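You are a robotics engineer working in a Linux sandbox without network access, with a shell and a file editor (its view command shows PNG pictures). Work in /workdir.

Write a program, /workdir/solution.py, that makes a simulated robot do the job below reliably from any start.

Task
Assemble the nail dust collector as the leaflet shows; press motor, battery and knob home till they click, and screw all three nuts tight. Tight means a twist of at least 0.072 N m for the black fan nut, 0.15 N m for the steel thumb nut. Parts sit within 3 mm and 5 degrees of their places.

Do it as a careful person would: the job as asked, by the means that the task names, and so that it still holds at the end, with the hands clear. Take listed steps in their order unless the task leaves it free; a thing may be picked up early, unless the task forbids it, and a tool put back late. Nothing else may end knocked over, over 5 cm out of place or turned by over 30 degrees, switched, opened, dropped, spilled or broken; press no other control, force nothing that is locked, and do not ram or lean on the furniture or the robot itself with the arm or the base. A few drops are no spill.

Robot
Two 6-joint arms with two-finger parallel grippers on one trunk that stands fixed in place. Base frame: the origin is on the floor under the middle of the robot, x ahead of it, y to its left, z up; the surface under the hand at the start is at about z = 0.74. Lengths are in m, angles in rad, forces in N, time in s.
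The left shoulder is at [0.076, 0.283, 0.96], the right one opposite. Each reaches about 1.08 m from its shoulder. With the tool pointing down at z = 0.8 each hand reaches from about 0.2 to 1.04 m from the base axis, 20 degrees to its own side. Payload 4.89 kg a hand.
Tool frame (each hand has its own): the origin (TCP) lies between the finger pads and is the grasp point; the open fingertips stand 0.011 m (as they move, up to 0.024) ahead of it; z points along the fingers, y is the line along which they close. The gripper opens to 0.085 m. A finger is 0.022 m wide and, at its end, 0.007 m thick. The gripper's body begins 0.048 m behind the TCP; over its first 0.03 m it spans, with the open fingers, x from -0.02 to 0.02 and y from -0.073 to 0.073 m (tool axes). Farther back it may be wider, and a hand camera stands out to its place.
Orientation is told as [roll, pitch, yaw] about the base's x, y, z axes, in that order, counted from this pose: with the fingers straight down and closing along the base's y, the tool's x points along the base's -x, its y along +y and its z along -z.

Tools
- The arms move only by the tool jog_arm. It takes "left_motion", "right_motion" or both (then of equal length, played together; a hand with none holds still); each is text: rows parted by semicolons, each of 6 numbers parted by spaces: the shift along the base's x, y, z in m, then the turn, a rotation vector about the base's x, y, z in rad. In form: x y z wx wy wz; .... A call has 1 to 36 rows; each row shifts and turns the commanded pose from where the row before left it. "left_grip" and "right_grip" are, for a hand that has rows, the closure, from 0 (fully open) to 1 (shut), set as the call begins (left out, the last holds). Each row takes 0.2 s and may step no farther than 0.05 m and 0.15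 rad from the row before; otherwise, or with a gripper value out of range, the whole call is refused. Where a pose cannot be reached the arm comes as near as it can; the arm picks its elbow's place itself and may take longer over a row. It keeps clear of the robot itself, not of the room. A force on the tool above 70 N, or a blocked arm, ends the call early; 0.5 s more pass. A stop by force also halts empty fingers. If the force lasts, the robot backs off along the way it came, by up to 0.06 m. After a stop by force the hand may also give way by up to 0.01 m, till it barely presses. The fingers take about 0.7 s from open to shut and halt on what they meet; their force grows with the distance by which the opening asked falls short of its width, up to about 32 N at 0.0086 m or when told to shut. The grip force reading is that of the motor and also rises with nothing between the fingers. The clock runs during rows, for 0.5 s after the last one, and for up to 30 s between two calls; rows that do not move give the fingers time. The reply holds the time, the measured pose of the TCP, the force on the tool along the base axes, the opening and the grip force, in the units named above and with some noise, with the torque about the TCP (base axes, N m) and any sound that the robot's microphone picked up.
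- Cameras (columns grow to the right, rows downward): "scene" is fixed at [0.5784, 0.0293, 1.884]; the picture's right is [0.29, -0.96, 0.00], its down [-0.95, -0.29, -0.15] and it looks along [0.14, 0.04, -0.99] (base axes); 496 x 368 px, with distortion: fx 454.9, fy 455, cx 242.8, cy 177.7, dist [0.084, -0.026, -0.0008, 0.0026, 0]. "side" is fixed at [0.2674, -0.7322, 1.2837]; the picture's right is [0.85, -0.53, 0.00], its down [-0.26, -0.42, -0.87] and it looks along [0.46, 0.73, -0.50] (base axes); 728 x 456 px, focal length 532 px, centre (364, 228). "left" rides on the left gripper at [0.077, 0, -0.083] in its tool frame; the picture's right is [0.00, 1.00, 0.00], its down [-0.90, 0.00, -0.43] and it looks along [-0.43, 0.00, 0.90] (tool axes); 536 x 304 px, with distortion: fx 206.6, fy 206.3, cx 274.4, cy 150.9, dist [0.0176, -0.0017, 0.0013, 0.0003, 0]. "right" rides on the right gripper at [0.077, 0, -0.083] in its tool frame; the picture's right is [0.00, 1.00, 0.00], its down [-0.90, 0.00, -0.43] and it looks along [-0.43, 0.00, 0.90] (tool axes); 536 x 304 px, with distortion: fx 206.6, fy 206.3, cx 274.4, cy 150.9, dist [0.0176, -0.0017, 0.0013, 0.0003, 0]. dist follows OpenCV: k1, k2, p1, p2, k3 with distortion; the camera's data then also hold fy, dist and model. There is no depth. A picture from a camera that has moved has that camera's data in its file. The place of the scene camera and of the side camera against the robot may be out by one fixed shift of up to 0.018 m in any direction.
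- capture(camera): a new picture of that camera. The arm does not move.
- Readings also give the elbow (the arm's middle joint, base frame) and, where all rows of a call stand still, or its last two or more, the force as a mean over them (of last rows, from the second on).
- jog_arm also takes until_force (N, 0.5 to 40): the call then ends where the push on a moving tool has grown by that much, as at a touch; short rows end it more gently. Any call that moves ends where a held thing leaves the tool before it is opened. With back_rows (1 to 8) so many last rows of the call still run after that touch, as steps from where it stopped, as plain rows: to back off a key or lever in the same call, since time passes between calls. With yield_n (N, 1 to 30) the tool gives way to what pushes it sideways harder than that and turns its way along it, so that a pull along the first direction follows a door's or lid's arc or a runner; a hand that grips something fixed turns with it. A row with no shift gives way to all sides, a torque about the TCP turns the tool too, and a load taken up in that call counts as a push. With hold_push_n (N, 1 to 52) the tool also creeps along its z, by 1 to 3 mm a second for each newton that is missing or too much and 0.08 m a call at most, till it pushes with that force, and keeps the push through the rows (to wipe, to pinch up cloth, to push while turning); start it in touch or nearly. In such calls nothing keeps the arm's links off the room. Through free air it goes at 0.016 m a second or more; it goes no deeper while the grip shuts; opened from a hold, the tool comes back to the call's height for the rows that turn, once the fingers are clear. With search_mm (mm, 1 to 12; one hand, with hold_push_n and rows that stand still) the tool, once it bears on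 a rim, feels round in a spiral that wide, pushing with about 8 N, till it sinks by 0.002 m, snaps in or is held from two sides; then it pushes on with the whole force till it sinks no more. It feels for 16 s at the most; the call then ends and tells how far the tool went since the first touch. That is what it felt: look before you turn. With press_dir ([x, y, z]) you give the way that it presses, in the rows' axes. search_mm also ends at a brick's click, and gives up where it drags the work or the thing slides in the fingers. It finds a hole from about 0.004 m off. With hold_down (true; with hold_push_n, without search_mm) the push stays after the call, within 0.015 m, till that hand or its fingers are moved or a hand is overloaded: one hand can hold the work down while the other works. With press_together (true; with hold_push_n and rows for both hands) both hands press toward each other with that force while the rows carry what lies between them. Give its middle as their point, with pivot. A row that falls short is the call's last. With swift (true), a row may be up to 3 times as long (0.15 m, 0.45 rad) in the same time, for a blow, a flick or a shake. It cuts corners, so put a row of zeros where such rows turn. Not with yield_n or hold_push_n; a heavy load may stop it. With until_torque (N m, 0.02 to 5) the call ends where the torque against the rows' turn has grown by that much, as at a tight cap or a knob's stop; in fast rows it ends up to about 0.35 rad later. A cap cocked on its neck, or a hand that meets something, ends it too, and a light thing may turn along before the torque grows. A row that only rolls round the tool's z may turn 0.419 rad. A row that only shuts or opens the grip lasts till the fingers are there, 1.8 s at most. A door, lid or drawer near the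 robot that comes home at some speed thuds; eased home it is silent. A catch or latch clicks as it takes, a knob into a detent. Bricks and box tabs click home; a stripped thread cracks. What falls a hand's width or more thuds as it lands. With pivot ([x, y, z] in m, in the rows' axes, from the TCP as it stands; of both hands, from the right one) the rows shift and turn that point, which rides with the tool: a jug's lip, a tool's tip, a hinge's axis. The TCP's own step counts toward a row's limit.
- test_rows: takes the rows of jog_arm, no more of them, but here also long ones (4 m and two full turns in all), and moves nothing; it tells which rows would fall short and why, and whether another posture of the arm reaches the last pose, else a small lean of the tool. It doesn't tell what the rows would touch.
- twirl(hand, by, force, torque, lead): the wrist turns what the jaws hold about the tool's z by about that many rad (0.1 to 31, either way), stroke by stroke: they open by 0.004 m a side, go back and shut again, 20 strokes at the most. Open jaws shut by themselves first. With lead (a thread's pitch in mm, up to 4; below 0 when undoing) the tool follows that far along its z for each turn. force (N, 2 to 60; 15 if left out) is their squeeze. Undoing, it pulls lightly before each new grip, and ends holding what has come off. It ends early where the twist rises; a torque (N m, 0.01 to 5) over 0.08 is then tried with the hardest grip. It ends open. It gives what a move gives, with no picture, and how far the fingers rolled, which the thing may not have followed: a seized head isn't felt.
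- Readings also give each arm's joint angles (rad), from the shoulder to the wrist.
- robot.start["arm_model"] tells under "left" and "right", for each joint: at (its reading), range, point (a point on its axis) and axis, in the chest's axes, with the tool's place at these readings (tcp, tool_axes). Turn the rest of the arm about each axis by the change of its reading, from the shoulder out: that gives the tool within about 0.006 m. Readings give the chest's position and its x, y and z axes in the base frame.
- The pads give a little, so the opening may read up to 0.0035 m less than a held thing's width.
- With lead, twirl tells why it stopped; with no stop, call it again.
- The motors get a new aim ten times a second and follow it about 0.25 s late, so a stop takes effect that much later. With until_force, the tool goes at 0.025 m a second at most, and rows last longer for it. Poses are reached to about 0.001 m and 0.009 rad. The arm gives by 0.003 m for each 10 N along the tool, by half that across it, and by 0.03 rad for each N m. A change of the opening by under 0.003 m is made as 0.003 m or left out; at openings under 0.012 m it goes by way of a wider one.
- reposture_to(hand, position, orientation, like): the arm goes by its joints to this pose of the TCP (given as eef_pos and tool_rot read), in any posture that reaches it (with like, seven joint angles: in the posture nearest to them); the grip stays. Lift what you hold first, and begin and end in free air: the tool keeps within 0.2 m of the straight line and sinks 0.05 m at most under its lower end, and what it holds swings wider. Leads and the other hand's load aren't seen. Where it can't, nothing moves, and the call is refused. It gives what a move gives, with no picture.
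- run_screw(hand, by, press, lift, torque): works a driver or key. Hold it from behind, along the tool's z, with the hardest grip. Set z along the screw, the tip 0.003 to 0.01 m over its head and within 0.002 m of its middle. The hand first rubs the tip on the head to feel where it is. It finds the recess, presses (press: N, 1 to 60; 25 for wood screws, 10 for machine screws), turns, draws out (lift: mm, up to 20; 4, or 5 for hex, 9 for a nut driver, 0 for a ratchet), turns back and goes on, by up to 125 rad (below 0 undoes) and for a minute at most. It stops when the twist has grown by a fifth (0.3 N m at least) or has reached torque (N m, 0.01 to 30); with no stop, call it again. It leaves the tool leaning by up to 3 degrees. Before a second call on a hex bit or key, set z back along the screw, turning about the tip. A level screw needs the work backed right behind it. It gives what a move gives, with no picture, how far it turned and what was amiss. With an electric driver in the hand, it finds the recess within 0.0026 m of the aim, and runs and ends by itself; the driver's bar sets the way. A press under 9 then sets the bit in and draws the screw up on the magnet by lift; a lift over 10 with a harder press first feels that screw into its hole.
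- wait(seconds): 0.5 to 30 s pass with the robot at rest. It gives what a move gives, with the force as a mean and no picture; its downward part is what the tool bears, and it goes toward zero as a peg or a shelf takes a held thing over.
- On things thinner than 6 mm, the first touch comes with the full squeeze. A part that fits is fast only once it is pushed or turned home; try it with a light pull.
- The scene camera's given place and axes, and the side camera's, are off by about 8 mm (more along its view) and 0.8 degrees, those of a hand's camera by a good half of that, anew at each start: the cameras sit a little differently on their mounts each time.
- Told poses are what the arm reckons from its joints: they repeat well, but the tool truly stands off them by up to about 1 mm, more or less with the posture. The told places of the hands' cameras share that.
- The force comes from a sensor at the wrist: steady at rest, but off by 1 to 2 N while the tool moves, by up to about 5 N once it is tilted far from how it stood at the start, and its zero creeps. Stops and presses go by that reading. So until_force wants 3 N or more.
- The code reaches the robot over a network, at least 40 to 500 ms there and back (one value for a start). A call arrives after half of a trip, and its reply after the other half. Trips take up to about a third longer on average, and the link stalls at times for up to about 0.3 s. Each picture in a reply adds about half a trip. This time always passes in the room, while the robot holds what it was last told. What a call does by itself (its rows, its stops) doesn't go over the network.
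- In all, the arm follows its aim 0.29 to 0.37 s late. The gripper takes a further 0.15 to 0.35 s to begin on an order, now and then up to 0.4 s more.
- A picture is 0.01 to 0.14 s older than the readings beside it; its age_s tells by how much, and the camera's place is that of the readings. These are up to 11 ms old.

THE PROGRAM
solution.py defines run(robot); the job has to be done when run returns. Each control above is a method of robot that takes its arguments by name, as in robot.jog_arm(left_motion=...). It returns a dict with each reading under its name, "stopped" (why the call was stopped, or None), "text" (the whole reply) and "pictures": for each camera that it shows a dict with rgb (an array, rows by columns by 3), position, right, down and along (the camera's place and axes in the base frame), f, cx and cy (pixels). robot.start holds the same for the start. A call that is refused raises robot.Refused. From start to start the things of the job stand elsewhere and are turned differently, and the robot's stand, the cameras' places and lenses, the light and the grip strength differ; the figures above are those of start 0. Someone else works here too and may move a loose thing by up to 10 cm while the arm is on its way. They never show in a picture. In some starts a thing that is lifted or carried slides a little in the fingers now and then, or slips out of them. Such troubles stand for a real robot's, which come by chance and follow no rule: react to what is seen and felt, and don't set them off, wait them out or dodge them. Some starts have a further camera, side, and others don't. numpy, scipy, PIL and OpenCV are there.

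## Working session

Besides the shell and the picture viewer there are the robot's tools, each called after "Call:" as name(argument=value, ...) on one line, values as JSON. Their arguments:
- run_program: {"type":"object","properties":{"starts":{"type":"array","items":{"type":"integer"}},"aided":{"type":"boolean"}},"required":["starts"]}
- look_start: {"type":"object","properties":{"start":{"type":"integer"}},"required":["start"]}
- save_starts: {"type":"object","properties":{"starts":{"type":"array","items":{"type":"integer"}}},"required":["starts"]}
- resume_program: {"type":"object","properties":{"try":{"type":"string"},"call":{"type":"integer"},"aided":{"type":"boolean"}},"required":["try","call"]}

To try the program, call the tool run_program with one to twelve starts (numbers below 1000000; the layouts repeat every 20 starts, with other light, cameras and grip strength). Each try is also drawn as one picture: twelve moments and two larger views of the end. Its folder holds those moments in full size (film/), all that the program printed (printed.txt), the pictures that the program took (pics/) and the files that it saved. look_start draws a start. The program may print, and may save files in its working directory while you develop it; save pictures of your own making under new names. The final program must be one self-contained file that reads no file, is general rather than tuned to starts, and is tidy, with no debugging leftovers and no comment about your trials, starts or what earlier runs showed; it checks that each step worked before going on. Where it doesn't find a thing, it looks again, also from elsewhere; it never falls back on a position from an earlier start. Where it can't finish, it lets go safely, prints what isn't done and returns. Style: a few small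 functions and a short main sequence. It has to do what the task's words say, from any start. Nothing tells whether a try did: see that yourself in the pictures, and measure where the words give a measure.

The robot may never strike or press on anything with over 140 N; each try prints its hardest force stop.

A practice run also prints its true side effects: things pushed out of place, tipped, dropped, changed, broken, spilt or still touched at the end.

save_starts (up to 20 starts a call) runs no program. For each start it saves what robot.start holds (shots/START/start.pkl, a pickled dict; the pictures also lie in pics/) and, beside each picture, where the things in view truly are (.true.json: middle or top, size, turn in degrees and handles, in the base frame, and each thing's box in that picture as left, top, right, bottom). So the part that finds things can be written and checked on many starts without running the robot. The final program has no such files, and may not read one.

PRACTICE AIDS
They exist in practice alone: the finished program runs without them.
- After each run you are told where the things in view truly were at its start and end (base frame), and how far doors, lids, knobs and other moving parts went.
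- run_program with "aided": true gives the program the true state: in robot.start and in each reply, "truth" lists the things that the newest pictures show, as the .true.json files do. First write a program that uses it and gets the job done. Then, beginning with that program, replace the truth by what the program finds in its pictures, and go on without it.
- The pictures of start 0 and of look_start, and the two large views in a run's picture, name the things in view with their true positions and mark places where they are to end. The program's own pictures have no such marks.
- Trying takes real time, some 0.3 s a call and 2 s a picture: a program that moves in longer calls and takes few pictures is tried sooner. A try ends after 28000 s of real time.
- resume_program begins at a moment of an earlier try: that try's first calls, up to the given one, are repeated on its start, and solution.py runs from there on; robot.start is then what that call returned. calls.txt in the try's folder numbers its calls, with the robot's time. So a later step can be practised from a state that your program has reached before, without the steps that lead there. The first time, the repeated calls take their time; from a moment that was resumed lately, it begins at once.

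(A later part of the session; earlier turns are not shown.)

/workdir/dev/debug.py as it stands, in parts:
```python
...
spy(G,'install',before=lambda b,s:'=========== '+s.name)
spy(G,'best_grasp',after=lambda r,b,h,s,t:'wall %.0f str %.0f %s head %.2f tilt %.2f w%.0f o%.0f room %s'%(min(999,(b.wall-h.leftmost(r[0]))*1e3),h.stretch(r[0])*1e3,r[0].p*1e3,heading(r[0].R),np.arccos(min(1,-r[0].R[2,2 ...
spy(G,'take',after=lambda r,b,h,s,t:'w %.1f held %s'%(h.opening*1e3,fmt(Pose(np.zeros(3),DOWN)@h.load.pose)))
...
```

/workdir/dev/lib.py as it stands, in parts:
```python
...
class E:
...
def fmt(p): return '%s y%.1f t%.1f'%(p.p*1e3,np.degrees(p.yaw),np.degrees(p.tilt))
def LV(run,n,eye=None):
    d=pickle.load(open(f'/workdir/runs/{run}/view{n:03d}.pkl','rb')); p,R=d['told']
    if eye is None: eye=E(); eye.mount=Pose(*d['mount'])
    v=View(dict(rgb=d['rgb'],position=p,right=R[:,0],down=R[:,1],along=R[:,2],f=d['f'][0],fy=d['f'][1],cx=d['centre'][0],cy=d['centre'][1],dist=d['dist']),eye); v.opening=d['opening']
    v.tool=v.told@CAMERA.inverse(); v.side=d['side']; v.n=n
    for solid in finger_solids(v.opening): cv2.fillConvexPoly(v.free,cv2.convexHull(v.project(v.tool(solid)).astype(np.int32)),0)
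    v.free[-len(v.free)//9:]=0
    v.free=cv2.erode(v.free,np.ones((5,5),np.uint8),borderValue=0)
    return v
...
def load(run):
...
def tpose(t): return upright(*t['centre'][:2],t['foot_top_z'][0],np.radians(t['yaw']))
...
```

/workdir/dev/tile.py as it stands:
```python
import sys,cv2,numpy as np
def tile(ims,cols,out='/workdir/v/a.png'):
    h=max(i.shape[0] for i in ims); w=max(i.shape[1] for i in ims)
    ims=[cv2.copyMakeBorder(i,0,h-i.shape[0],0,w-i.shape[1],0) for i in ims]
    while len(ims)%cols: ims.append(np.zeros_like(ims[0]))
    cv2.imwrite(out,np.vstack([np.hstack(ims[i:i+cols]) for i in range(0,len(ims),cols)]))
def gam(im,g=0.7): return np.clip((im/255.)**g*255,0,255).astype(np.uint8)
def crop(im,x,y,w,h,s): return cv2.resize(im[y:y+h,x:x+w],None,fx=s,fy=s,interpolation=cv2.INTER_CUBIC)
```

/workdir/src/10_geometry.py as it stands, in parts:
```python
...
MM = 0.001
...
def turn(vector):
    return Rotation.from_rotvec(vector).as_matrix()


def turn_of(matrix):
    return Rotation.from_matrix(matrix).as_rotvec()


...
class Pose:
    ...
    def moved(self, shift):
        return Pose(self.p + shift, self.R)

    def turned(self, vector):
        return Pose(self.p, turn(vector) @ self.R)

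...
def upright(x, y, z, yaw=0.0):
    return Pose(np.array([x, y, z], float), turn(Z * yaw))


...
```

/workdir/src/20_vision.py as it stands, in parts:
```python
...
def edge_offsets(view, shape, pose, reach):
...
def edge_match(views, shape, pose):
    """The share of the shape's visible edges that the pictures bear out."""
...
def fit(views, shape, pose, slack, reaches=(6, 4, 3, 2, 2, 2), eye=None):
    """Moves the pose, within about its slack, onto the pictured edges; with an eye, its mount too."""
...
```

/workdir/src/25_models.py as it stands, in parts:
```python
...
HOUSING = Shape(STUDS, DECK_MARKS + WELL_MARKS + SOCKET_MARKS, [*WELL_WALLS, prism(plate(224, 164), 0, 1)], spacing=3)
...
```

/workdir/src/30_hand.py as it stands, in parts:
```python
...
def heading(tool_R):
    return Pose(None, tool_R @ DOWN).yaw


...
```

```bash
cd /workdir && for r in runs/015*; do awk -v r=${r:14} '/install ====/{n=$NF} /check_load/{l=$0; sub(/.*check_load /,"",l); printf "%s %s %s\n", r,n,l} /TROUBLE/{print r,"    ",$0} /bring_in ->/{l=$0; sub(/.*off/,"off",l); print r,"         ",l}' $r/log.txt; done | sed "s/ cpu[0-9]*//; s/  */ /g" | awk '/ off /{printf " | %s %s %s %s %s", $2,$3,$4,$5,$6; next} {printf "\n%s",$0}' | cut -c1-150
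```

```text
41 motor v32 was 0.28 slid 0.55 dz 1.5 free 0.58 d [0.5 0.4 2. ] t2.3 | off [-0.1 0.3 3.2] v32
41 impeller v39 was 0.46 slid 0.50 dz 0.8 free 0.52 d [-0.4 0.1 1.1] t1.1 | off [ 0.2 -0.2 0.6]
41 fan_nut v46 was 0.23 slid 0.41 dz 0.8 free 0.50 d [-0.8 0.2 -0.6] t5.5 | off [-0.4 0.3 4.8] v46
41 filter v53 was 0.59 slid 0.78 dz 0.3 free 0.78 d [ 0.4 -0.1 0.3] t0.4 | off [-0.2 -0. 0.6] v53
41 grille v62 was 0.26 slid 0.41 dz -0.2 free 0.54 d [-0.7 1.9 -0.9] t1.6 | off [-0.3 -0.5 -0.2] v62
41 thumb_nut v69 was 0.58 slid 0.58 dz 0.0 free 0.65 d [-0.7 0.4 -0.6] t1.9 | off [-0.3 0.6 5. ]
41 thumb_nut v78 was 0.54 slid 0.61 dz 0.5 free 0.61 d [-0.1 0.1 0.1] t0.6 | off [-0.4 0.9 6.1] v78
41 battery v87 was 0.79 slid 0.81 dz -0.4 free 0.83 d [ 0.4 -0.3 -0.6] t0.5 | off [ 0.3 1.3 10.1]
41 pad v94 was 0.16 slid 0.24 dz -1.5 free 0.44 d [-1.5 0.9 0. ] t4.8 | off [ 0.3 0.6 -1.2]
41 knob v103 was 0.31 slid 0.48 dz 1.1 free 0.69 d [-1. 0.1 1.8] t4.8 | off [-0.3 0.8 2. ]
43 motor v32 was 0.46 slid 0.57 dz 0.4 free 0.58 d [ 0.1 -0.1 1.6] t2.4 | off [-0. -0.2 2. ]
43 impeller v39 was 0.38 slid 0.43 dz 0.7 free 0.47 d [-0.3 0.2 1.2] t1.3 | off [-0.5 0.1 -1.3] v39
43 fan_nut v46 was 0.29 slid 0.41 dz 0.6 free 0.49 d [-0.1 -1.1 1.2] t6.1 | off [ 0.4 -1.8 4.5]
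43 filter v53 was 0.55 slid 0.68 dz -0.2 free 0.68 d [ 0.4 0.3 -0.2] t0.7 | off [-0.7 -0. -0.5] v53
43 grille v62 was 0.37 slid 0.50 dz 0.1 free 0.52 d [-0.5 -0.4 0.2] t0.2 | off [ 0.2 0.2 -1.3]
43 thumb_nut v69 was 0.49 slid 0.55 dz 0.2 free 0.63 d [-1. 0.9 -1.4] t1.0 | off [-0.8 0.2 4.2] v69
43 thumb_nut v76 was 0.42 slid 0.51 dz 0.7 free 0.58 d [-0.9 0.8 -0.2] t4.3 | off [0.2 0.1 4.1] v76
43 battery v83 was 0.64 slid 0.72 dz 0.3 free 0.77 d [ 0.8 -0.3 -0. ] t1.2 | off [-0.1 1.5 9.5] v83
43 pad v90 was 0.19 slid 0.23 dz 1.1 free 0.38 d [-1. -1.6 2.8] t6.4
43 486@1000 TROUBLE the pad has shifted in the fingers
43 pad v97 was 0.22 slid 0.34 dz 1.4 free 0.44 d [-0.9 0.2 2.4] t0.8 | off [ 0. 0.2 -0.6]
43 knob v110 was 0.25 slid 0.33 dz -1.1 free 0.57 d [-2.3 -0.2 1.8] t5.5
43 572@1178 TROUBLE the knob has shifted in the fingers
43 knob v117 was 0.31 slid 0.44 dz -0.5 free 0.65 d [-1.9 0.1 1.2] t5.1 | off [-0.4 -0. 0.6] v117
45 motor v32 was 0.36 slid 0.40 dz 0.8 free 0.47 d [ 0.7 0.4 -1.4] t1.9 | off [ 0.1 -0.3 1.1]
45 100@178 TROUBLE the impeller is not where it was
45 impeller v48 was 0.31 slid 0.35 dz 1.0 free 0.41 d [-0.1 0.4 1.4] t0.7 | off [ 0.3 -0.2 -1.5]
45 fan_nut v55 was 0.28 slid 0.28 dz 0.2 free 0.41 d [-1.9 0.5 -2.5] t6.3 | off [ 0.4 -0.2 4.9]
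45 filter v62 was 0.36 slid 0.61 dz 0.2 free 0.65 d [0.5 0.3 0.2] t0.6 | off [ 0.5 0. -1.6]
45 grille v71 was 0.38 slid 0.43 dz 0.2 free 0.51 d [-1.3 0.9 0.2] t1.5 | off [ 0.1 0.2 -0.6]
45 thumb_nut v82 was 0.40 slid 0.59 dz 0.6 free 0.66 d [-0.9 0.7 -0.5] t1.5 | off [ 0.1 -0.2 5.1]
45 thumb_nut v89 was 0.38 slid 0.67 dz 0.7 free 0.74 d [-0.7 0.3 0.3] t1.8 | off [-0. -0.2 4.7] v89
45 battery v100 was 0.53 slid 0.76 dz 0.1 free 0.77 d [-0. 0.2 0.1] t0.4 | off [ 0.6 -0.1 9.5]
45 pad v107 was 0.27 slid 0.36 dz 1.4 free 0.47 d [-0.6 0.8 3. ] t3.8 | off [ 0.3 0. -0.4]
45 knob v122 was 0.29 slid 0.48 dz 0.8 free 0.64 d [-1. 0.2 1.7] t4.4 | off [-0.9 -0.3 1.6] v122
47 78@132 TROUBLE the motor slipped out
47 247@412 TROUBLE the motor was not found or could not be stood upright
47 410@752 TROUBLE the motor was not found or could not be stood upright
47 450@830 TROUBLE the motor is not where it was
47 613@1158 TROUBLE the motor was not found or could not be stood upright
47 782@1481 TROUBLE the motor was not found or could not be stood upright
47 782@1481 TROUBLE the motor was not found or could not be stood upright
48 motor v32 was 0.50 slid 0.56 dz 0.2 free 0.58 d [-0.1 -0. 1.5] t1.5 | off [-0. -0.3 1.6] v32
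48 impeller v39 was 0.42 slid 0.45 dz 0.4 free 0.47 d [-0.4 0.1 0.7] t0.9 | off [-0.1 0.2 -0.4] v39
48 fan_nut v46 was 0.12 slid 0.40 dz 1.1 free 0.47 d [ 0.1 -0.1 0.8] t5.2 | off [-0.1 0. 3.6] v46
48 filter v53 was 0.44 slid 0.71 dz 0.6 free 0.71 d [0.4 0.2 0.6] t0.6 | off [ 0.5 0. -0.6]
48 250@497 TROUBLE the grille slipped out
48 296@590 TROUBLE the grille slipped out
48 grille v98 was 0.41 slid 0.51 dz 0.2 free 0.54 d [0.2 0. 0.3] t0.8 | off [0.2 0.1 0.1] v98
48 thumb_nut v105 was 0.46 slid 0.56 dz 0.5 free 0.67 d [-1.1 0.7 -0.6] t2.9 | off [-0.5 0.1 5.9] v105
48 thumb_nut v112 was 0.30 slid 0.61 dz 0.8 free 0.71 d [-0.9 0.6 0. ] t2.1 | off [0.2 0.1 5.2] v112
48 battery v119 was 0.47 slid 0.80 dz 0.3 free 0.80 d [0.2 0.2 0.2] t0.5 | off [ 0.7 0.3 10.1]
48 574@1236 TROUBLE the pad slipped out
48 pad v144 was 0.20 slid 0.29 dz 1.8 free 0.42 d [-0.5 0.9 3.3] t4.9 | off [-0.1 -0. 0.9] v144
48 knob v153 was 0.41 slid 0.45 dz 0.4 free 0.64 d [-1.3 0.1 1.6] t5.0 | off [-0. 0.2 1. ]
49 motor v32 was 0.31 slid 0.32 dz 0.2 free 0.51 d [-2.6 -0.3 0.6] t4.3 | off [ 0.2 -0.4 1.8]
49 impeller v39 was 0.48 slid 0.50 dz 0.3 free 0.51 d [-0.3 -0. 0.5] t0.1 | off [-0.2 -0. -0.4] v39
49 156@253 TROUBLE the fan_nut slipped out
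49 fan_nut v68 was 0.29 slid 0.41 dz 0.7 free 0.45 d [ 0.4 -0.1 0.7] t4.7 | off [-0.2 0.4 4. ]
49 filter v75 was 0.44 slid 0.59 dz -1.0 free 0.74 d [ 0. -0.8 0.9] t2.1 | off [ 0. -0.3 -1.6]
49 grille v84 was 0.20 slid 0.25 dz -0.6 free 0.36 d [-0.4 1. -1.2] t3.0 | off [ 0.6 -0.3 -0.5]
49 thumb_nut v91 was 0.63 slid 0.64 dz -0.1 free 0.67 d [-0.5 0.5 -0.9] t1.2 | off [-0.3 -0. 4.8] v91
49 462@894 TROUBLE the thumb_nut slipped out
49 thumb_nut v122 was 0.46 slid 0.50 dz 0.4 free 0.56 d [-0.7 0.8 -0.5] t4.0 | off [-0.1 0.5 -0.7] v122
49 612@1212 TROUBLE the thumb_nut does not get tight
49 614@1216 TROUBLE the thumb_nut slipped out
49 654@1286 TROUBLE the thumb_nut is not where it was
49 811@1561 TROUBLE the thumb_nut was not found or could not be stood upright
49 974@1838 TROUBLE the thumb_nut was not found or could not be stood upright
49 974@1838 TROUBLE the thumb_nut was not found or could not be stood upright
51 motor v32 was 0.46 slid 0.54 dz -0.5 free 0.57 d [-1.4 -0.2 2.8] t1.0 | off [-0.1 0. 2. ]
51 impeller v39 was 0.42 slid 0.44 dz 0.2 free 0.47 d [-0.5 -0.1 1. ] t0.6 | off [ 0.1 0.2 -0.2]
51 fan_nut v46 was 0.34 slid 0.34 dz -0.1 free 0.46 d [ 0.5 0.6 -1.5] t6.9 | off [-0.2 0.1 4.5] v46
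55 motor v32 was 0.53 slid 0.56 dz 0.0 free 0.58 d [-0.6 -0.5 1.8] t1.0 | off [0.2 0.4 1.1] v32
55 impeller v39 was 0.43 slid 0.47 dz 0.5 free 0.50 d [-0.2 -0.3 0.8] t0.7 | off [-0.2 0. -1.1] v39
55 fan_nut v52 was 0.46 slid 0.49 dz 0.2 free 0.56 d [ 1.2 -1.1 1.6] t6.1 | off [-0.5 0.2 4.5] v52
55 filter v61 was 0.62 slid 0.67 dz -0.1 free 0.67 d [-0. -0.3 -0.3] t0.5 | off [-0. 0.3 -0.8] v61
55 grille v70 was 0.31 slid 0.54 dz -0.1 free 0.55 d [-0.2 -0.9 -0.1] t1.0 | off [0.2 0.6 0.1] v70
55 thumb_nut v77 was 0.61 slid 0.61 dz 0.0 free 0.66 d [-0.7 0.9 -1.1] t1.9 | off [-0.5 0.1 4.8] v77
55 thumb_nut v88 was 0.58 slid 0.63 dz 0.2 free 0.69 d [-0.5 0.8 -0.7] t1.3 | off [-0.4 0.2 4.6] v88
55 battery v95 was 0.67 slid 0.72 dz -0.6 free 0.73 d [-0. 0.3 -0.7] t0.6 | off [ 0.2 -0.1 9.9]
55 pad v102 was 0.19 slid 0.38 dz 1.9 free 0.38 d [ 0.4 0.3 -0.5] t0.5 | off [0.3 0.2 0.5] v102
55 knob v111 was 0.46 slid 0.51 dz 0.4 free 0.69 d [-1.1 -0.1 1.2] t5.0 | off [-0.2 -0.3 0.6] v111
57 motor v34 was 0.55 slid 0.58 dz -0.5 free 0.62 d [-0.3 -0.1 0.8] t1.4 | off [-0.2 0. 2.7] v34
57 impeller v41 was 0.16 slid 0.27 dz -2.0 free 0.50 d [-0.8 -0.2 -3.8] t0.6 | off [-0.4 0.2 -0.4] v41
57 145@243 TROUBLE the fan_nut slipped out
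57 193@315 TROUBLE the fan_nut slipped out
57 236@379 TROUBLE the fingers met something on their way to the fan_nut
57 254@411 TROUBLE the fingers met something on their way to the fan_nut
57 272@443 TROUBLE the fingers met something on their way to the fan_nut
57 290@480 TROUBLE the fingers met something on their way to the fan_nut
57 290@480 TROUBLE the fingers met something on their way to the fan_nut
58 20@29 TROUBLE the housing is not to be seen
60 motor v32 was 0.43 slid 0.58 dz -1.3 free 0.63 d [-0.4 0.2 0.5] t2.2
60 motor v33 was 0.42 slid 0.56 dz -1.3 free 0.63 d [-0.1 0.4 0. ] t2.5
60 motor v34 was 0.43 slid 0.57 dz -1.3 free 0.63 d [-0.3 0.3 0.3] t2.5
60 104@206 TROUBLE the motor does not find its way in
60 motor v41 was 0.57 slid 0.59 dz -0.6 free 0.63 d [-0.3 0.1 0.8] t1.5
60 motor v42 was 0.57 slid 0.58 dz -0.6 free 0.62 d [-0.2 0.2 0.6] t1.4
60 motor v43 was 0.57 slid 0.58 dz -0.6 free 0.63 d [-0.2 0.2 0.6] t1.5
60 158@322 TROUBLE the motor does not find its way in
60 motor v50 was 0.28 slid 0.41 dz 1.3 free 0.49 d [ 0.6 1.1 -0.2] t2.9 | off [0.1 0.3 0.6] v50
62 77@132 TROUBLE stopped in row 5 (left hand): the held thing left the tool; the commanded pose is now the measured one
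62 78@134 TROUBLE the motor slipped out
62 motor v50 was 0.25 slid 0.51 dz -1.9 free 0.59 d [-1.1 0.4 0.7] t0.7 | off [-0. 0.2 2.1] v50
62 impeller v57 was 0.41 slid 0.44 dz 0.3 free 0.47 d [-0.5 0.5 0.8] t0.8 | off [-0.1 -0.2 -0.1] v57
62 fan_nut v64 was 0.21 slid 0.33 dz 1.1 free 0.52 d [-0.8 -0.4 -0.2] t5.0
62 184@324 TROUBLE the fan_nut has shifted in the fingers
62 fan_nut v71 was 0.52 slid 0.52 dz -0.0 free 0.61 d [ 1.2 -1.7 1.8] t5.8 | off [0.3 0.6 4.4] v71
62 filter v80 was 0.51 slid 0.72 dz 0.0 free 0.73 d [0.3 0.5 0.1] t0.5 | off [ 0.3 0.4 -0.1]
62 grille v89 was 0.29 slid 0.49 dz -0.2 free 0.50 d [ 0.2 0.7 -0.2] t0.0 | off [ 0.2 -0. -0.5]
62 361@739 TROUBLE the thumb_nut slipped out
62 thumb_nut v102 was 0.56 slid 0.66 dz 0.4 free 0.69 d [-0.5 0.7 -0.4] t1.5 | off [-0.5 0.1 4.4] v102
62 490@1020 TROUBLE the thumb_nut slipped out
62 thumb_nut v139 was 0.22 slid 0.60 dz -2.8 free 0.68 d [-0.7 0.7 -3.6] t1.3 | off [-0.5 -0.1 0.8] v139
62 640@1362 TROUBLE the thumb_nut does not get tight
62 thumb_nut v146 was 0.41 slid 0.50 dz 0.5 free 0.56 d [-1.1 0.9 -0.4] t6.9 | off [-1.6 1.3 0.1] v146
62 773@1689 TROUBLE the thumb_nut does not get tight
62 thumb_nut v153 was 0.53 slid 0.58 dz 0.4 free 0.64 d [-0.3 0.2 0.4] t1.7 | off [-0.4 0.5 -0.6] v153
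62 905@2009 TROUBLE the thumb_nut does not get tight
62 thumb_nut v160 was 0.48 slid 0.50 dz 0.1 free 0.59 d [-1.2 0.9 -0.9] t6.4 | off [-1.7 1. 0.8] v160
62 1038@2339 TROUBLE the thumb_nut does not get tight
62 1066@2402 TROUBLE the thumb_nut slipped out
62 1066@2402 TROUBLE the thumb_nut slipped out
```

```bash
cd /workdir && W=260 ./lg 015_start60 1 200 | cut -c1-260; cat runs/015_start60/printed.txt; ls runs/015_start60 | grep -v view
```

```text
8@12 find_housing -> housing [728.7 33.6 740. ] y-104.6 t0.0 s0.65 v2
21@36 calibrate -> True [726.5 33.8 740. ] y-104.9 t0.0 m0.43 mount [-0.8 1.8 -3.1] [ 8.7 -0.1 5.1] v8
48@80 calibrate -> True [726.2 33.2 740. ] y-104.7 t0.0 m0.32 mount [ 2.2 -2.5 -14.1] [ 5.6 -4.2 -1.4] v20
51@85 find_wall -> 0.6480000000000002 v21
63@100 take_stock -> leaflet [870.6 127.2 742.7] y-88.6 t0.7 s0.45
 board [ 722.1 -251.5 739.8] y-0.2 t0.0 s0.54
 board [721.9 331.1 740.4] y-0.0 t0.0 s0.69
 grille [ 762.6 -200. 747.8] y89.9 t0.0 s0.60
 filter [861.3 454.2 750.5] y50.5 t4.8 s0.71
 impeller [784.4 263.5 748.3] y0.6 t0.0 s0.79
 pad [ 789.1 -346.4 748. ] y149.2 t0.0 s0.38
 battery [ 584.6 -383.8 745.9] y168.8 t23.4 s0.62
 motor [642.8 354. 750.6] y-62.7 t1.4 s0.72
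 knob [649. 228.4 750.6] y1.0 t4.3 s0.66
 fan_nut [712.5 405.6 750.2] y-0.6 t2.3 s0.74
 thumb_nut [ 605. -309.4 748. ] y171.7 t0.0 s0.69
 thumb_nut [ 646.5 -261.5 748. ] y-158.8 t0.0 s0.62 v27
63@100 draw_near -> [726.2 33.2 740. ] y-104.7 t0.0 v27
63@100 install =========== motor
69@124 inspect -> left motor [642.9 353.6 752.1] y29.8 t1.0 s0.60 v30
69@124 best_grasp -> wall 122 str 474 [642.7 354.1 782.8] head 0.52 tilt 0.02 w38 o54 room {'board': 13.7} v30
74@136 l feel{6} [642.5 353.9 783. ] yaw 0.52 F [ 0.8 -0.9 0.3] T [14. 12. 1.] w 54.4 ff 0 
77@141 take -> w 38.1 held [ 0.2 -0. -31.1] y0.0 t0.0 v31
81@148 check_load v32 was 0.43 slid 0.58 dz -1.3 free 0.63 d [-0.4 0.2 0.5] t2.2
81@148 refit_housing -> True [726.2 33.2 740. ] y-104.7 t0.0 ['0.15', '0.46', '0.15', '0.30', '0.33'] v32
84@154 l feel{5} [736.8 74.2 784.1] yaw -0.26 F [ 0.3 -0.5 -0.9] T [9. 6. 0.] w 38.1 ff 34 r7 touch
85@161 l {push 12, 'search_mm': 4} [734. 72.7 783.6] yaw -0.26 F [ 1.1 -0.2 0.4] T [ 2. 20. 1.] w 38.1 ff 34 r10 it sank and bears again, or is held from two sides; the commanded pose is now the measured one the left tool went since the first touch: [-0.0026, 
90@169 check_load v33 was 0.42 slid 0.56 dz -1.3 free 0.63 d [-0.1 0.4 0. ] t2.5
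90@169 refit_housing -> True [726.3 32. 740. ] y-104.9 t0.0 ['0.13'] v33
93@174 l feel{5} [736.9 72.5 786.4] yaw -0.26 F [-1. -0.1 -1. ] T [ 6. 8. -1.] w 38.1 ff 34 r5 touch
94@182 l {push 12, 'search_mm': 4} [732.8 72.8 783.6] yaw -0.25 F [ 0. -0.4 1.3] T [ 9. 13. -1.] w 38.1 ff 34 r10 it sank and bears again, or is held from two sides; the commanded pose is now the measured one the left tool went since the first touch: [-0.004, 
99@190 check_load v34 was 0.43 slid 0.57 dz -1.3 free 0.63 d [-0.3 0.3 0.3] t2.5
99@190 refit_housing -> True [725.6 31.9 740. ] y-104.8 t0.0 ['0.21'] v34
102@196 l feel{5} [736.2 72.8 786.6] yaw -0.26 F [-0.5 0.1 0.6] T [ 3. 6. -1.] w 38.1 ff 34 r5 touch
103@204 l {push 12, 'search_mm': 4} [731.7 72.2 783.6] yaw -0.24 F [ 0.7 -0.8 1. ] T [ 9. 19. 0.] w 38.1 ff 35 r10 it sank and bears again, or is held from two sides; the commanded pose is now the measured one the left tool went since the first touch: [-0.004,
104@206 TROUBLE the motor does not find its way in
105@208 set_down left
105@208 free_spot -> [527.3 1.9 740. ] v34
109@219 l feel{4} [527.3 1.9 775.4] yaw 0.00 F [ 0.6 -0.5 0.4] T [ 7. 10. -1.] w 38.1 ff 34 r16 touch
117@233 refit_housing -> True [722.5 31.5 740. ] y-103.7 t0.0 ['0.57', '0.38'] v36
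123@244 inspect -> left motor [527.2 2. 743.9] y0.6 t0.1 s0.66 v39
123@244 best_grasp -> wall 433 str 516 [527.2 2. 774.6] head 0.01 tilt 0.00 w38 o54 room {} v39
128@253 l feel{6} [526.8 1.8 774. ] yaw 0.01 F [ 0.8 -0.9 -0.1] T [14. 14. 0.] w 54.0 ff 0 
131@258 take -> w 38.1 held [ 0.3 0. -30.2] y0.0 t0.0 v40
135@265 check_load v41 was 0.57 slid 0.59 dz -0.6 free 0.63 d [-0.3 0.1 0.8] t1.5
135@265 refit_housing -> True [722.5 31.7 740. ] y-103.7 t0.0 ['0.13', '0.53', '0.39'] v41
138@271 l feel{5} [732.1 72.4 782.8] yaw -0.24 F [ 0.7 -1.1 -1. ] T [17. 11. -1.] w 38.1 ff 35 r7 touch
139@278 l {push 12, 'search_mm': 4} [729.7 71.1 782.6] yaw -0.23 F [ 0. -1. 0.7] T [12. 12. 0.] w 38.1 ff 35 r10 it sank and bears again, or is held from two sides; the commanded pose is now the measured one the left tool went since the first touch: [-0.0023, 
144@286 check_load v42 was 0.57 slid 0.58 dz -0.6 free 0.62 d [-0.2 0.2 0.6] t1.4
144@286 refit_housing -> True [720.7 30.4 740. ] y-103.4 t0.0 ['0.20'] v42
147@292 l feel{5} [729.9 71.1 783. ] yaw -0.24 F [ 0.1 -0.5 -0.5] T [7. 2. 0.] w 38.1 ff 35 r7 touch
148@300 l {push 12, 'search_mm': 4} [728. 69.8 782.5] yaw -0.23 F [-0.5 -0.8 0.8] T [8. 3. 0.] w 38.1 ff 35 r10 it sank and bears again, or is held from two sides; the commanded pose is now the measured one the left tool went since the first touch: [-0.002, -0
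153@308 check_load v43 was 0.57 slid 0.58 dz -0.6 free 0.63 d [-0.2 0.2 0.6] t1.5
153@308 refit_housing -> True [720. 29.8 740. ] y-102.9 t0.0 ['0.28'] v43
156@313 l feel{5} [728.7 70.6 782.8] yaw -0.22 F [ 0.5 -0.8 -1.5] T [6. 9. 0.] w 38.1 ff 35 r7 touch
157@320 l {push 12, 'search_mm': 4} [727.7 68.7 782.6] yaw -0.22 F [-0.6 -0.7 0.5] T [13. 14. -1.] w 38.1 ff 35 r10 it sank and bears again, or is held from two sides; the commanded pose is now the measured one the left tool went since the first touch: [-0.001
158@322 TROUBLE the motor does not find its way in
159@324 set_down left
159@324 free_spot -> [521.7 -0.2 740. ] v43
163@335 l feel{4} [521.1 -0.4 774.3] yaw 0.00 F [-0.1 -0.8 0.4] T [10. -1. -1.] w 38.1 ff 34 r17 touch
172@354 refit_housing -> True [719.3 28. 740. ] y-103.1 t0.0 ['0.58', '0.69'] v45
178@365 inspect -> right motor [522.6 -0.4 740. ] y1.5 t0.0 s0.52 v48
178@365 best_grasp -> wall 573 str 513 [522.6 -0.4 770.7] head 0.03 tilt 0.00 w38 o54 room {} v48
183@374 r feel{6} [522.8 -0.2 768.9] yaw 0.02 F [-0.6 -0.3 0.3] T [ 6. -7. 1.] w 54.4 ff 0 
186@380 take -> w 38.1 held [ -0.2 -0. -30.4] y0.0 t0.0 v49
190@387 check_load v50 was 0.28 slid 0.41 dz 1.3 free 0.49 d [ 0.6 1.1 -0.2] t2.9
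190@387 refit_housing -> True [719.5 28. 740. ] y-103.2 t0.0 ['0.24', '0.53', '0.68'] v50
193@393 r feel{5} [729.4 69.1 778. ] yaw -0.23 F [-0.7 -0.3 -0.8] T [5. 2. 3.] w 38.1 ff 34 r10 touch
193@393 bring_in -> goal [729.3 68.8 777.4] off [0.1 0.3 0.6] v50
194@396 r {push 30} [729.1 68.9 776.1] yaw -0.23 F [-8.2 -5.5 28.2] T [-5. 17. 6.] w 38.1 ff 35 HEARD snap 
200@408 refit_housing -> True [719.5 28. 740. ] y-103.2 t0.0 ['0.54', '0.61'] v52
200@408 in_place -> [-0.8 0.3 -2. ] y-0.4 t2.8 m0.54 v52
200@408 install =========== impeller
104@206 TROUBLE the motor does not find its way in
158@322 TROUBLE the motor does not find its way in
log.txt
pics
printed.txt
solution.py
```

```bash
cd /workdir && ls runs/015_start60 | wc -l; grep -h "calibrate" runs/01[45]*/log.txt | sed "s/ cpu[0-9]*//; s/  */ /g"; cat > /tmp/cal.py <<'E'
from lib import *
run='015_start60'
d=pickle.load(open(f'runs/{run}/view002.pkl','rb'))
H=[t for t in d['truth'] if 'housing' in t['name']][0]; print(H); H=tpose(H)
for rng in (range(3,9),range(15,21)):
  for slack in ([0.01,0.01,0.3*MM,.002,.002,.1],[0.01,0.01,0.01*MM,.0001,.0001,.1]):
    e=E(); vs=[LV(run,n,e) for n in rng]
    p=fit(vs,HOUSING,H,slack,(14,12,10,8,6,4,3,2,2,2),eye=e)
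    print(fmt(p),e.mount.p*1e3,turn_of(e.mount.R)*1e3,['%.2f'%edge_match([v],HOUSING,p) for v in vs])
E
OMP_NUM_THREADS=1 ./py /tmp/cal.py
```

```text
63
21@34 calibrate -> True [727.5 33.7 740. ] y-104.6 t0.0 m0.68 mount [-2.4 -3.4 -1.2] [-0.6 1.9 -2.7] v8
47@74 calibrate -> True [728. 34. 740.] y-104.7 t0.0 m0.74 mount [ 2.4 1.2 -3.1] [-0.8 -3. -7.4] v20
21@36 calibrate -> True [606.5 -29.6 740. ] y-92.3 t0.0 m0.61 mount [-0.5 -3. -0.1] [ 3.6 -2.9 0.5] v8
48@79 calibrate -> True [605.7 -29.6 740. ] y-92.3 t0.0 m0.42 mount [2.6 4.4 0.7] [ 0.5 -4.5 4.4] v20
21@33 calibrate -> True [598.9 -3.6 740. ] y-88.5 t0.0 m0.51 mount [-1. 1.3 0.1] [ 3. -0.5 -0.6] v8
48@70 calibrate -> True [599.2 -4.6 740. ] y-88.6 t0.0 m0.66 mount [ 4.3 1.8 -6.3] [ 6.9 3. -9.6] v20
21@41 calibrate -> True [648.5 -25.8 740. ] y-91.5 t0.0 m0.73 mount [1. 0.8 3.4] [ 2.1 -1.6 -4.8] v8
48@89 calibrate -> True [648.3 -26.4 740. ] y-91.6 t0.0 m0.64 mount [5.3 2.8 6.8] [-3.2 -3. -6.5] v20
21@32 calibrate -> True [770.6 28.9 740. ] y-104.5 t0.0 m0.66 mount [ 1.5 3.6 -8.5] [ 3.4 -0.7 10.3] v8
48@68 calibrate -> True [770.4 28.8 740. ] y-104.5 t0.0 m0.63 mount [ -0.5 1.6 -11.5] [8.7 1.1 7.8] v20
21@33 calibrate -> True [660.4 76. 740. ] y-84.0 t0.0 m0.52 mount [-3.9 -1.4 6.7] [-9. 2.3 -0.2] v8
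48@73 calibrate -> True [660.7 76.2 740. ] y-84.1 t0.0 m0.45 mount [-0.2 -1.4 5.3] [-0.2 4.3 -4.6] v20
21@34 calibrate -> True [671.5 55.9 740. ] y-90.7 t0.0 m0.70 mount [ 3.4 -1.5 6.5] [ 3.9 -1. -2.6] v8
48@75 calibrate -> True [670.7 55.5 740. ] y-90.7 t0.0 m0.40 mount [ 2.3 -2.4 3.8] [ 2.2 -0.2 -0.3] v20
21@34 calibrate -> True [630. -0.4 740. ] y-81.2 t0.0 m0.44 mount [-5.4 -1.7 -7. ] [-1.1 3. -0.6] v8
48@73 calibrate -> True [630.5 -0.4 740. ] y-81.0 t0.0 m0.57 mount [-2.7 2.8 -5.2] [6.6 2.9 6.2] v20
21@36 calibrate -> True [626.2 -12.4 740. ] y-87.4 t0.0 m0.67 mount [-0.8 -3.7 3. ] [ 5.4 2.2 -0. ] v8
48@79 calibrate -> True [625.2 -12.7 740. ] y-87.3 t0.0 m0.68 mount [3.2 2.1 3.1] [-5. -1. 0.1] v20
21@33 calibrate -> True [706.8 -27.2 740. ] y-87.5 t0.0 m0.51 mount [3. 2.9 5.4] [-1.9 3.8 10.8] v8
48@68 calibrate -> True [706.4 -26.6 740. ] y-87.5 t0.0 m0.64 mount [ -3.4 -2.6 -10.6] [ 3.2 6. -1.4] v20
21@37 calibrate -> True [601. -30.3 740. ] y-87.8 t0.0 m0.59 mount [-3.4 2.5 -3. ] [-0.1 2.7 4.9] v8
48@80 calibrate -> True [601.2 -30.4 740. ] y-87.9 t0.0 m0.67 mount [-0.9 0.7 -7.3] [-8. 1.7 4.7] v20
21@32 calibrate -> True [671.1 5.8 740. ] y-77.6 t0.0 m0.59 mount [ 6. -2.4 -0.5] [ 1.4 0.2 -3.2] v8
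48@68 calibrate -> True [670.5 5.9 740. ] y-77.7 t0.0 m0.52 mount [ 1.8 -2.5 -2.7] [3.7 1.9 7.7] v20
21@30 calibrate -> True [861.7 28.7 740. ] y-80.6 t0.0 m0.60 mount [ 0.1 -0.6 -6.9] [ 7.5 -2.1 9.4] v8
48@66 calibrate -> True [861.4 28.3 740. ] y-80.7 t0.0 m0.68 mount [-4.3 -0.8 3.6] [-4.3 0.9 -3.2] v20
21@36 calibrate -> True [726.5 33.8 740. ] y-104.9 t0.0 m0.43 mount [-0.8 1.8 -3.1] [ 8.7 -0.1 5.1] v8
48@80 calibrate -> True [726.2 33.2 740. ] y-104.7 t0.0 m0.32 mount [ 2.2 -2.5 -14.1] [ 5.6 -4.2 -1.4] v20
21@35 calibrate -> True [606. -29.4 740. ] y-92.3 t0.0 m0.74 mount [ 4.8 -6.4 3.3] [ -6.8 -10.9 -2.5] v8
48@76 calibrate -> True [606. -29.9 740. ] y-92.4 t0.0 m0.66 mount [-2.3 2.9 -3.8] [ 1.5 -4.8 1.7] v20
{'name': 'dust collector housing', 'centre': [0.727, 0.034, 0.79], 'size': [0.224, 0.164, 0.1], 'yaw': -105.0, 'tilt': 0, 'foot_top_z': [0.74, 0.84]}
[726.5  33.8 738.8] y-104.9 t0.0 [-0.8  1.8 -3.1] [ 8.7 -0.1  5.1] ['0.71', '0.54', '0.70', '0.55', '0.64', '0.68']
[726.5  33.9 740. ] y-104.9 t0.0 [-0.9  2.4 -4.2] [9.3 0.5 5.1] ['0.71', '0.54', '0.70', '0.42', '0.65', '0.53']
[726.2  33.2 742.3] y-104.7 t0.0 [  2.3  -2.5 -14.1] [ 5.6 -4.3 -1.4] ['0.69', '0.76', '0.80', '0.50', '0.76', '0.80']
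[726.2  32.9 740. ] y-104.6 t0.0 [  2.2  -2.8 -12. ] [ 7.3 -4.6 -2.3] ['0.66', '0.77', '0.78', '0.27', '0.71', '0.54']
```

```bash
cd /workdir && cat > /tmp/cal2.py <<'E'
from lib import *
cv2.setNumThreads(1)
runs=sorted(os.path.basename(p) for p in glob.glob('/workdir/runs/01[45]_*') if '58' not in p)
def fitf(views,shape,pose,eye,zs,ff,reaches=(3,2,2,2,2,2)):
    start=pose; st=1/np.r_[.01,.01,zs,zs*5,zs*5,.1,[6*MM]*3,[.012]*3,ff]**2; fs=0
    for reach in reaches:
        A,b=[],[]
        for view in views:
            found=edge_offsets(view,shape,pose,reach)
            offset,strength,lengths,local,pull=found; camera=view.pose; world=pull@camera.R.T
            A.append(np.c_[world,np.cross(camera(local)-pose.p,world),-pull,-np.cross(local,pull),-pull[:,2]*local[:,2]]); b.append(np.c_[offset,strength*lengths])
        A,(offset,weight)=np.vstack(A),np.vstack(b).T
        drift=np.r_[pose.p-start.p,turn_of(pose.R@start.R.T),eye.mount.p,turn_of(eye.mount.R),fs]; x=np.zeros(13)
        for _ in range(5):
            w=weight/(1+((offset-A@x)/(.22*reach))**2)**2
            x=np.linalg.solve(A.T@(A*w[:,None])+np.diag(st),A.T@(w*offset)-st*drift)
        pose=pose.moved(x[:3]).turned(x[3:6]); eye.mount=eye.mount@Pose(x[6:9],turn(x[9:12])); fs+=x[12]
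        for v in views: v.f=v.f*(1+x[12])
    return pose,fs
for run in runs[int(sys.argv[1])::2]:
    d=pickle.load(open(f'runs/{run}/view002.pkl','rb'))
    H=tpose([t for t in d['truth'] if 'housing' in t['name']][0])
    for rng in (range(3,9),range(15,21)):
        out=[]
        for zs,ff in ((.003,1e-6),(1e-6,1e-6),(1e-6,.03),(.003,.03)):
            e=E(); vs=[LV(run,n,e) for n in rng]
            p=fit(vs,HOUSING,H,[0.01,0.01,0.3*MM,.002,.002,.1],(14,12,10,8,6,4,3,2),eye=e)
            if zs<1e-4: 
                e.mount=e.mount.moved(Z*(p.p[2]-.74)); p=upright(*p.p[:2],.74,p.yaw)
            p,fs=fitf(vs,HOUSING,p,e,zs,ff)
            out.append('z%+.1f f%+.1f%% mz%+.1f m%.3f'%((p.p[2]-.74)*1e3,fs*100,e.mount.p[2]*1e3,edge_match(vs,HOUSING,p)))
        print(run[-2:],vs[0].side[0],' | '.join(out),flush=True)
E
export OMP_NUM_THREADS=1 OPENBLAS_NUM_THREADS=1; ./py /tmp/cal2.py 0 > /tmp/o0 & ./py /tmp/cal2.py 1 > /tmp/o1; wait; sort /tmp/o0 /tmp/o1
```

```text
40 l z-0.1 f+0.0% mz-3.1 m0.734 | z-0.0 f+0.0% mz-3.2 m0.732 | z-0.0 f+0.0% mz-3.2 m0.732 | z-0.2 f+0.3% mz-3.4 m0.734
40 r z-0.4 f+0.0% mz-1.1 m0.708 | z-0.0 f-0.0% mz-1.6 m0.702 | z-0.0 f-0.1% mz-1.4 m0.702 | z-0.8 f+0.4% mz-1.6 m0.709
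41 l z+1.0 f+0.0% mz-11.6 m0.732 | z+0.0 f+0.0% mz-10.6 m0.716 | z+0.0 f+0.5% mz-11.6 m0.716 | z+1.0 f+0.1% mz-11.7 m0.732
41 r z-0.7 f+0.0% mz-8.4 m0.752 | z-0.0 f+0.0% mz-9.0 m0.734 | z-0.0 f+0.2% mz-9.4 m0.732 | z-0.9 f+0.7% mz-9.6 m0.757
42 l z-1.8 f+0.0% mz+1.2 m0.694 | z-0.0 f-0.0% mz-0.7 m0.656 | z-0.0 f-0.4% mz+0.0 m0.656 | z-1.9 f+0.5% mz+0.4 m0.694
42 r z-0.5 f+0.0% mz-0.1 m0.676 | z-0.0 f+0.0% mz-0.4 m0.659 | z-0.0 f+0.0% mz-0.4 m0.659 | z-0.6 f+0.7% mz-1.1 m0.677
43 l z-1.5 f+0.0% mz+5.6 m0.678 | z-0.0 f+0.0% mz+4.3 m0.637 | z-0.0 f+0.0% mz+4.2 m0.637 | z-1.5 f+0.6% mz+4.5 m0.682
43 r z-0.9 f+0.0% mz+6.7 m0.638 | z-0.0 f+0.0% mz+6.3 m0.594 | z-0.0 f+0.0% mz+6.2 m0.593 | z-1.1 f+1.1% mz+5.0 m0.647
44 l z-0.3 f+0.0% mz-6.3 m0.696 | z-0.0 f-0.0% mz-6.5 m0.692 | z-0.0 f-0.3% mz-5.9 m0.691 | z-0.4 f+0.5% mz-7.0 m0.696
44 r z-1.2 f+0.0% mz+0.2 m0.768 | z-0.0 f-0.0% mz-0.9 m0.720 | z-0.0 f-0.7% mz+0.4 m0.724 | z-1.4 f+0.5% mz-0.6 m0.772
45 l z-1.3 f+0.0% mz+4.0 m0.617 | z-0.0 f-0.0% mz+2.9 m0.584 | z-0.0 f-0.7% mz+4.0 m0.588 | z-1.3 f+0.3% mz+3.5 m0.617
45 r z-0.3 f+0.0% mz+6.5 m0.733 | z-0.0 f+0.0% mz+6.2 m0.725 | z-0.0 f+0.1% mz+6.0 m0.725 | z-0.6 f+0.6% mz+5.7 m0.738
46 l z-0.5 f+0.0% mz+6.8 m0.718 | z-0.0 f-0.0% mz+6.4 m0.701 | z-0.0 f-0.2% mz+6.7 m0.701 | z-0.7 f+0.5% mz+6.1 m0.722
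46 r z-0.5 f+0.0% mz+3.7 m0.765 | z-0.0 f+0.0% mz+3.2 m0.757 | z-0.0 f+0.1% mz+3.0 m0.757 | z-0.5 f+0.6% mz+2.6 m0.769
47 l z-0.9 f+0.0% mz-5.2 m0.729 | z-0.0 f-0.0% mz-6.1 m0.691 | z-0.0 f-0.1% mz-5.9 m0.691 | z-1.1 f+0.4% mz-5.9 m0.731
47 r z-1.8 f+0.0% mz-6.7 m0.732 | z-0.0 f+0.0% mz-8.5 m0.673 | z-0.0 f+0.3% mz-9.0 m0.674 | z-2.1 f+0.8% mz-7.8 m0.737
48 l z-0.7 f+0.0% mz+3.3 m0.720 | z-0.0 f+0.0% mz+2.9 m0.718 | z-0.0 f+0.1% mz+2.8 m0.717 | z-0.8 f+0.7% mz+2.2 m0.728
48 r z+0.6 f+0.0% mz+2.9 m0.717 | z+0.0 f+0.0% mz+3.5 m0.716 | z+0.0 f+0.7% mz+2.2 m0.719 | z+0.5 f+0.4% mz+2.4 m0.719
49 l z-0.8 f+0.0% mz-10.5 m0.743 | z-0.0 f-0.0% mz-11.3 m0.718 | z-0.0 f-0.3% mz-10.8 m0.719 | z-0.9 f+0.4% mz-11.1 m0.746
49 r z-1.3 f+0.0% mz+5.5 m0.780 | z-0.0 f-0.0% mz+4.3 m0.729 | z-0.0 f-0.8% mz+5.8 m0.730 | z-1.4 f+0.4% mz+5.0 m0.782
51 l z-0.2 f+0.0% mz-7.4 m0.682 | z-0.0 f+0.0% mz-7.5 m0.677 | z-0.0 f+0.8% mz-8.9 m0.677 | z-0.2 f+0.4% mz-8.3 m0.684
51 r z+0.0 f+0.0% mz-3.2 m0.649 | z-0.0 f+0.0% mz-2.9 m0.629 | z-0.0 f+0.7% mz-4.1 m0.626 | z-0.0 f+0.1% mz-3.4 m0.650
55 l z-1.2 f+0.0% mz-2.5 m0.705 | z-0.0 f-0.0% mz-3.6 m0.660 | z-0.0 f-0.3% mz-3.0 m0.661 | z-1.3 f+0.3% mz-3.0 m0.706
55 r z-0.8 f+0.0% mz-0.4 m0.742 | z-0.0 f+0.0% mz-1.3 m0.711 | z-0.0 f+0.5% mz-2.1 m0.710 | z-0.9 f+0.3% mz-0.9 m0.745
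57 l z-0.1 f+0.0% mz+3.6 m0.721 | z-0.0 f+0.0% mz+3.5 m0.715 | z-0.0 f-0.0% mz+3.5 m0.715 | z-0.3 f+0.5% mz+3.0 m0.723
57 r z+1.3 f+0.0% mz-7.2 m0.697 | z-0.0 f-0.0% mz-5.8 m0.677 | z-0.0 f-0.0% mz-5.8 m0.677 | z+1.3 f+0.0% mz-7.2 m0.697
60 l z+3.7 f+0.0% mz-15.3 m0.745 | z+0.0 f-0.0% mz-11.6 m0.618 | z+0.0 f-1.7% mz-8.3 m0.622 | z+3.4 f+0.6% mz-16.2 m0.748
60 r z-1.4 f+0.0% mz-2.9 m0.637 | z-0.0 f+0.0% mz-4.3 m0.596 | z-0.0 f+0.3% mz-4.8 m0.595 | z-1.5 f+0.7% mz-4.0 m0.641
62 l z-0.3 f+0.0% mz-3.7 m0.694 | z-0.0 f+0.0% mz-3.9 m0.680 | z-0.0 f+0.2% mz-4.3 m0.679 | z-0.5 f+0.5% mz-4.5 m0.695
62 r z-0.3 f+0.0% mz+3.4 m0.763 | z-0.0 f+0.0% mz+3.0 m0.757 | z-0.0 f+0.2% mz+2.7 m0.756 | z-0.5 f+0.7% mz+2.4 m0.765
```

```bash
cd /workdir && cat > /tmp/cal3.py <<'E'
from lib import *
run=sys.argv[1]
d=pickle.load(open(f'runs/{run}/view002.pkl','rb'))
H=tpose([t for t in d['truth'] if 'housing' in t['name']][0]); print(fmt(H))
for n in map(int,sys.argv[2:]):
    e=E(); v=LV(run,n,e); d=pickle.load(open(f'runs/{run}/view{n:03d}.pkl','rb'))
    e.mount=Pose(*pickle.load(open(f'runs/{run}/view{max(n,21):03d}.pkl','rb'))['mount']) if v.side=='left' else Pose(*pickle.load(open(f'runs/{run}/view010.pkl','rb'))['mount'])
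    p=fit([v],HOUSING,H,[1e-6]*6,(8,6,4,3,2,2,2),eye=e)
    print(n,v.side,'t%.1f'%d['time'],v.tool.p*1e3,'head %.2f tilt %.2f'%(heading(v.tool.R),np.arccos(-v.tool.R[2,2])),'mount',e.mount.p*1e3,turn_of(e.mount.R)*1e3,'m%.2f'%edge_match([v],HOUSING,p))
E
OMP_NUM_THREADS=1 ./py /tmp/cal3.py 015_start60 15 16 17 18 19 20 21 25 26 27 3 4 5 6 7 8;OMP_NUM_THREADS=1 ./py /tmp/cal3.py 014_start40 15 16 17 18 19 20; ls runs/015_start60/pics | head -50; cat runs/015_start60/pics/0*left.json | head -c 1500
```

```text
[727.  34. 740.] y-105.0 t0.0
15 left t60.5 [720.6 114.  917. ] head 0.00 tilt 0.10 mount [  2.4  -2.  -11.7] [ 6.4 -2.9  4.5] m0.72
16 left t63.0 [721.2 -46.2 916.8] head -0.00 tilt 0.10 mount [  3.8  -2.1 -11.7] [ 9.7 -7.1  3.3] m0.77
17 left t66.8 [724.2  40.7 898.6] head -1.40 tilt 0.00 mount [  4.1  -4.  -12.4] [ 5.9 -7.7  1.7] m0.81
18 left t70.5 [677.9  33.6 885.3] head 0.00 tilt 0.45 mount [  3.5  -5.7 -12.6] [-1.1 -5.5  1.9] m0.66
19 left t74.5 [728.7  53.6 895.7] head 1.40 tilt 0.30 mount [  0.9  -1.2 -11.6] [ 7.4 -1.4  4. ] m0.78
20 left t79.6 [742.4  53.3 872.3] head 0.00 tilt 0.44 mount [  3.1  -1.4 -11.7] [ 6.3 -5.1  3.9] m0.84
21 left t84.6 [ 506.6  270.  1050.8] head 0.00 tilt 0.15 mount [  3.9  -3.4 -10.5] [ 1.8 -4.5  0.5] m0.79
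25 left t94.6 [ 790.3  132.1 1050.4] head -0.01 tilt 0.15 mount [  2.5  -1.2 -11.5] [ 7.7 -4.2  4.6] m0.83
26 left t96.9 [ 656.9   79.8 1050.1] head -0.01 tilt 0.15 mount [  4.   -0.6 -11.6] [ 9.  -5.5  5.3] m0.81
27 left t99.5 [ 476.9  120.2 1050.5] head -0.01 tilt 0.15 mount [ 4.3 -4.3 -7.8] [-2.6 -4.9  1.7] m0.76
3 right t16.9 [722.9 -46.6 917.1] head 0.00 tilt 0.10 mount [ 0.2  2.6 -4.3] [ 8.8 -3.   7.1] m0.72
4 right t19.4 [720.7 112.7 916.5] head 0.00 tilt 0.10 mount [-2.4  4.8 -3.9] [13.4  4.8 13.9] m0.66
5 right t23.2 [727.5  42.8 897. ] head -1.40 tilt 0.00 mount [-0.2  3.  -4.5] [11.5  0.1  6.3] m0.72
6 right t26.9 [677.8  33.9 884.2] head -0.00 tilt 0.45 mount [-1.   3.1 -4.3] [ 6.7  2.9 10.2] m0.57
7 right t30.9 [729.9  52.2 895.7] head 1.40 tilt 0.30 mount [-1.9  2.7 -4.1] [10.1  3.   6.9] m0.65
8 right t35.9 [720.5  -4.9 872. ] head 0.00 tilt 0.44 mount [-0.5  1.8 -4.2] [ 7.1 -0.2  7.3] m0.69
[727.  34. 740.] y-105.0 t0.0
15 left t56.4 [721.7 114.2 916.5] head 0.00 tilt 0.10 mount [ 1.6  2.2 -3.7] [ 3.4 -1.   0.2] m0.73
16 left t58.7 [721.3 -45.8 916.4] head 0.00 tilt 0.10 mount [ 3.1  0.8 -3.7] [ 3.3 -5.4 -2. ] m0.76
17 left t62.2 [726.   43.4 897.3] head -1.40 tilt 0.00 mount [ 1.7  1.5 -3.2] [ 0.5 -4.3 -3. ] m0.74
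18 left t65.9 [676.6  34.6 884.2] head 0.00 tilt 0.45 mount [ 2.9  1.1 -4. ] [ 2.3 -4.6 -2.9] m0.65
19 left t69.5 [730.5  53.6 896.3] head 1.40 tilt 0.30 mount [ 2.5  1.9 -2.9] [ 3.7  1.1 -1. ] m0.78
20 left t74.2 [776.2  36.1 872.4] head 0.04 tilt 0.43 mount [ 2.2  0.4 -3.2] [ 0.4 -2.8 -1.4] m0.80
000_left.json
000_left.png
000_right.json
000_right.png
000_scene.json
000_scene.png
000_side.json
000_side.png
005_right.json
005_right.png
007_right.json
007_right.png
009_right.json
009_right.png
013_right.json
013_right.png
015_right.json
015_right.png
018_right.json
018_right.png
020_right.json
020_right.png
023_right.json
023_right.png
027_right.json
027_right.png
031_right.json
031_right.png
033_right.json
033_right.png
036_right.json
036_right.png
038_right.json
038_right.png
041_right.json
041_right.png
043_right.json
043_right.png
047_left.json
047_left.png
050_left.json
050_left.png
052_left.json
052_left.png
055_left.json
055_left.png
057_left.json
057_left.png
061_left.json
061_left.png
{"position": [0.4934, 0.2974, 1.1442], "right": [0.0015, 1.0, 0.0006], "down": [0.9019, -0.0016, 0.4319], "along": [0.4319, -0.0001, -0.9019], "f": 206.6, "cx": 274.4, "cy": 150.9, "fy": 206.3, "dist": [0.0176, -0.0017, 0.0013, 0.0003, 0], "model": "radial", "age_s": 0.025}{"position": [0.6526, 0.1145, 1.0026], "right": [-0.0001, 1.0, -0.0016], "down": [0.9405, 0.0006, 0.3399], "along": [0.3399, -0.0014, -0.9405], "f": 206.6, "cx": 274.4, "cy": 150.9, "fy": 206.3, "dist": [0.0176, -0.0017, 0.0013, 0.0003, 0], "model": "radial", "age_s": 0.026}{"position": [0.6533, -0.0455, 1.0025], "right": [0.0002, 1.0, -0.0015], "down": [0.9403, 0.0003, 0.3402], "along": [0.3402, -0.0014, -0.9403], "f": 206.6, "cx": 274.4, "cy": 150.9, "fy": 206.3, "dist": [0.0176, -0.0017, 0.0013, 0.0003, 0], "model":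 "radial", "age_s": 0.044}{"position": [0.7118, 0.1168, 0.9774], "right": [0.9861, 0.1663, 0.0003], "down": [0.15, -0.8904, 0.4296], "along": [0.0717, -0.4237, -0.903], "f": 206.6, "cx": 274.4, "cy": 150.9, "fy": 206.3, "dist": [0.0176, -0.0017, 0.0013, 0.0003, 0], "model": "radial", "age_s": 0.028}{"position": [0.573, 0.034, 0.9224], "right": [-0.0006, 1.0, 0.0011], "down": [0.6245, -0.0004, 0.781], "along": [0.781, 0.0011, -0.6245], "f": 206.6, "cx": 274.4, "cy": 150.9, "fy": 206.3, "dist": [0.0176, -0.0017, 0.0013, 0.0003, 0], "model": "radial", "age_s": 0.045}{"position": [0.7213, 0.0061, 0.9935], "right": [-0.9857, 0.1687, 0.005], "down": [0.1676, 0.9753, 0.144], "along": [0.0194, 0.1428,
```

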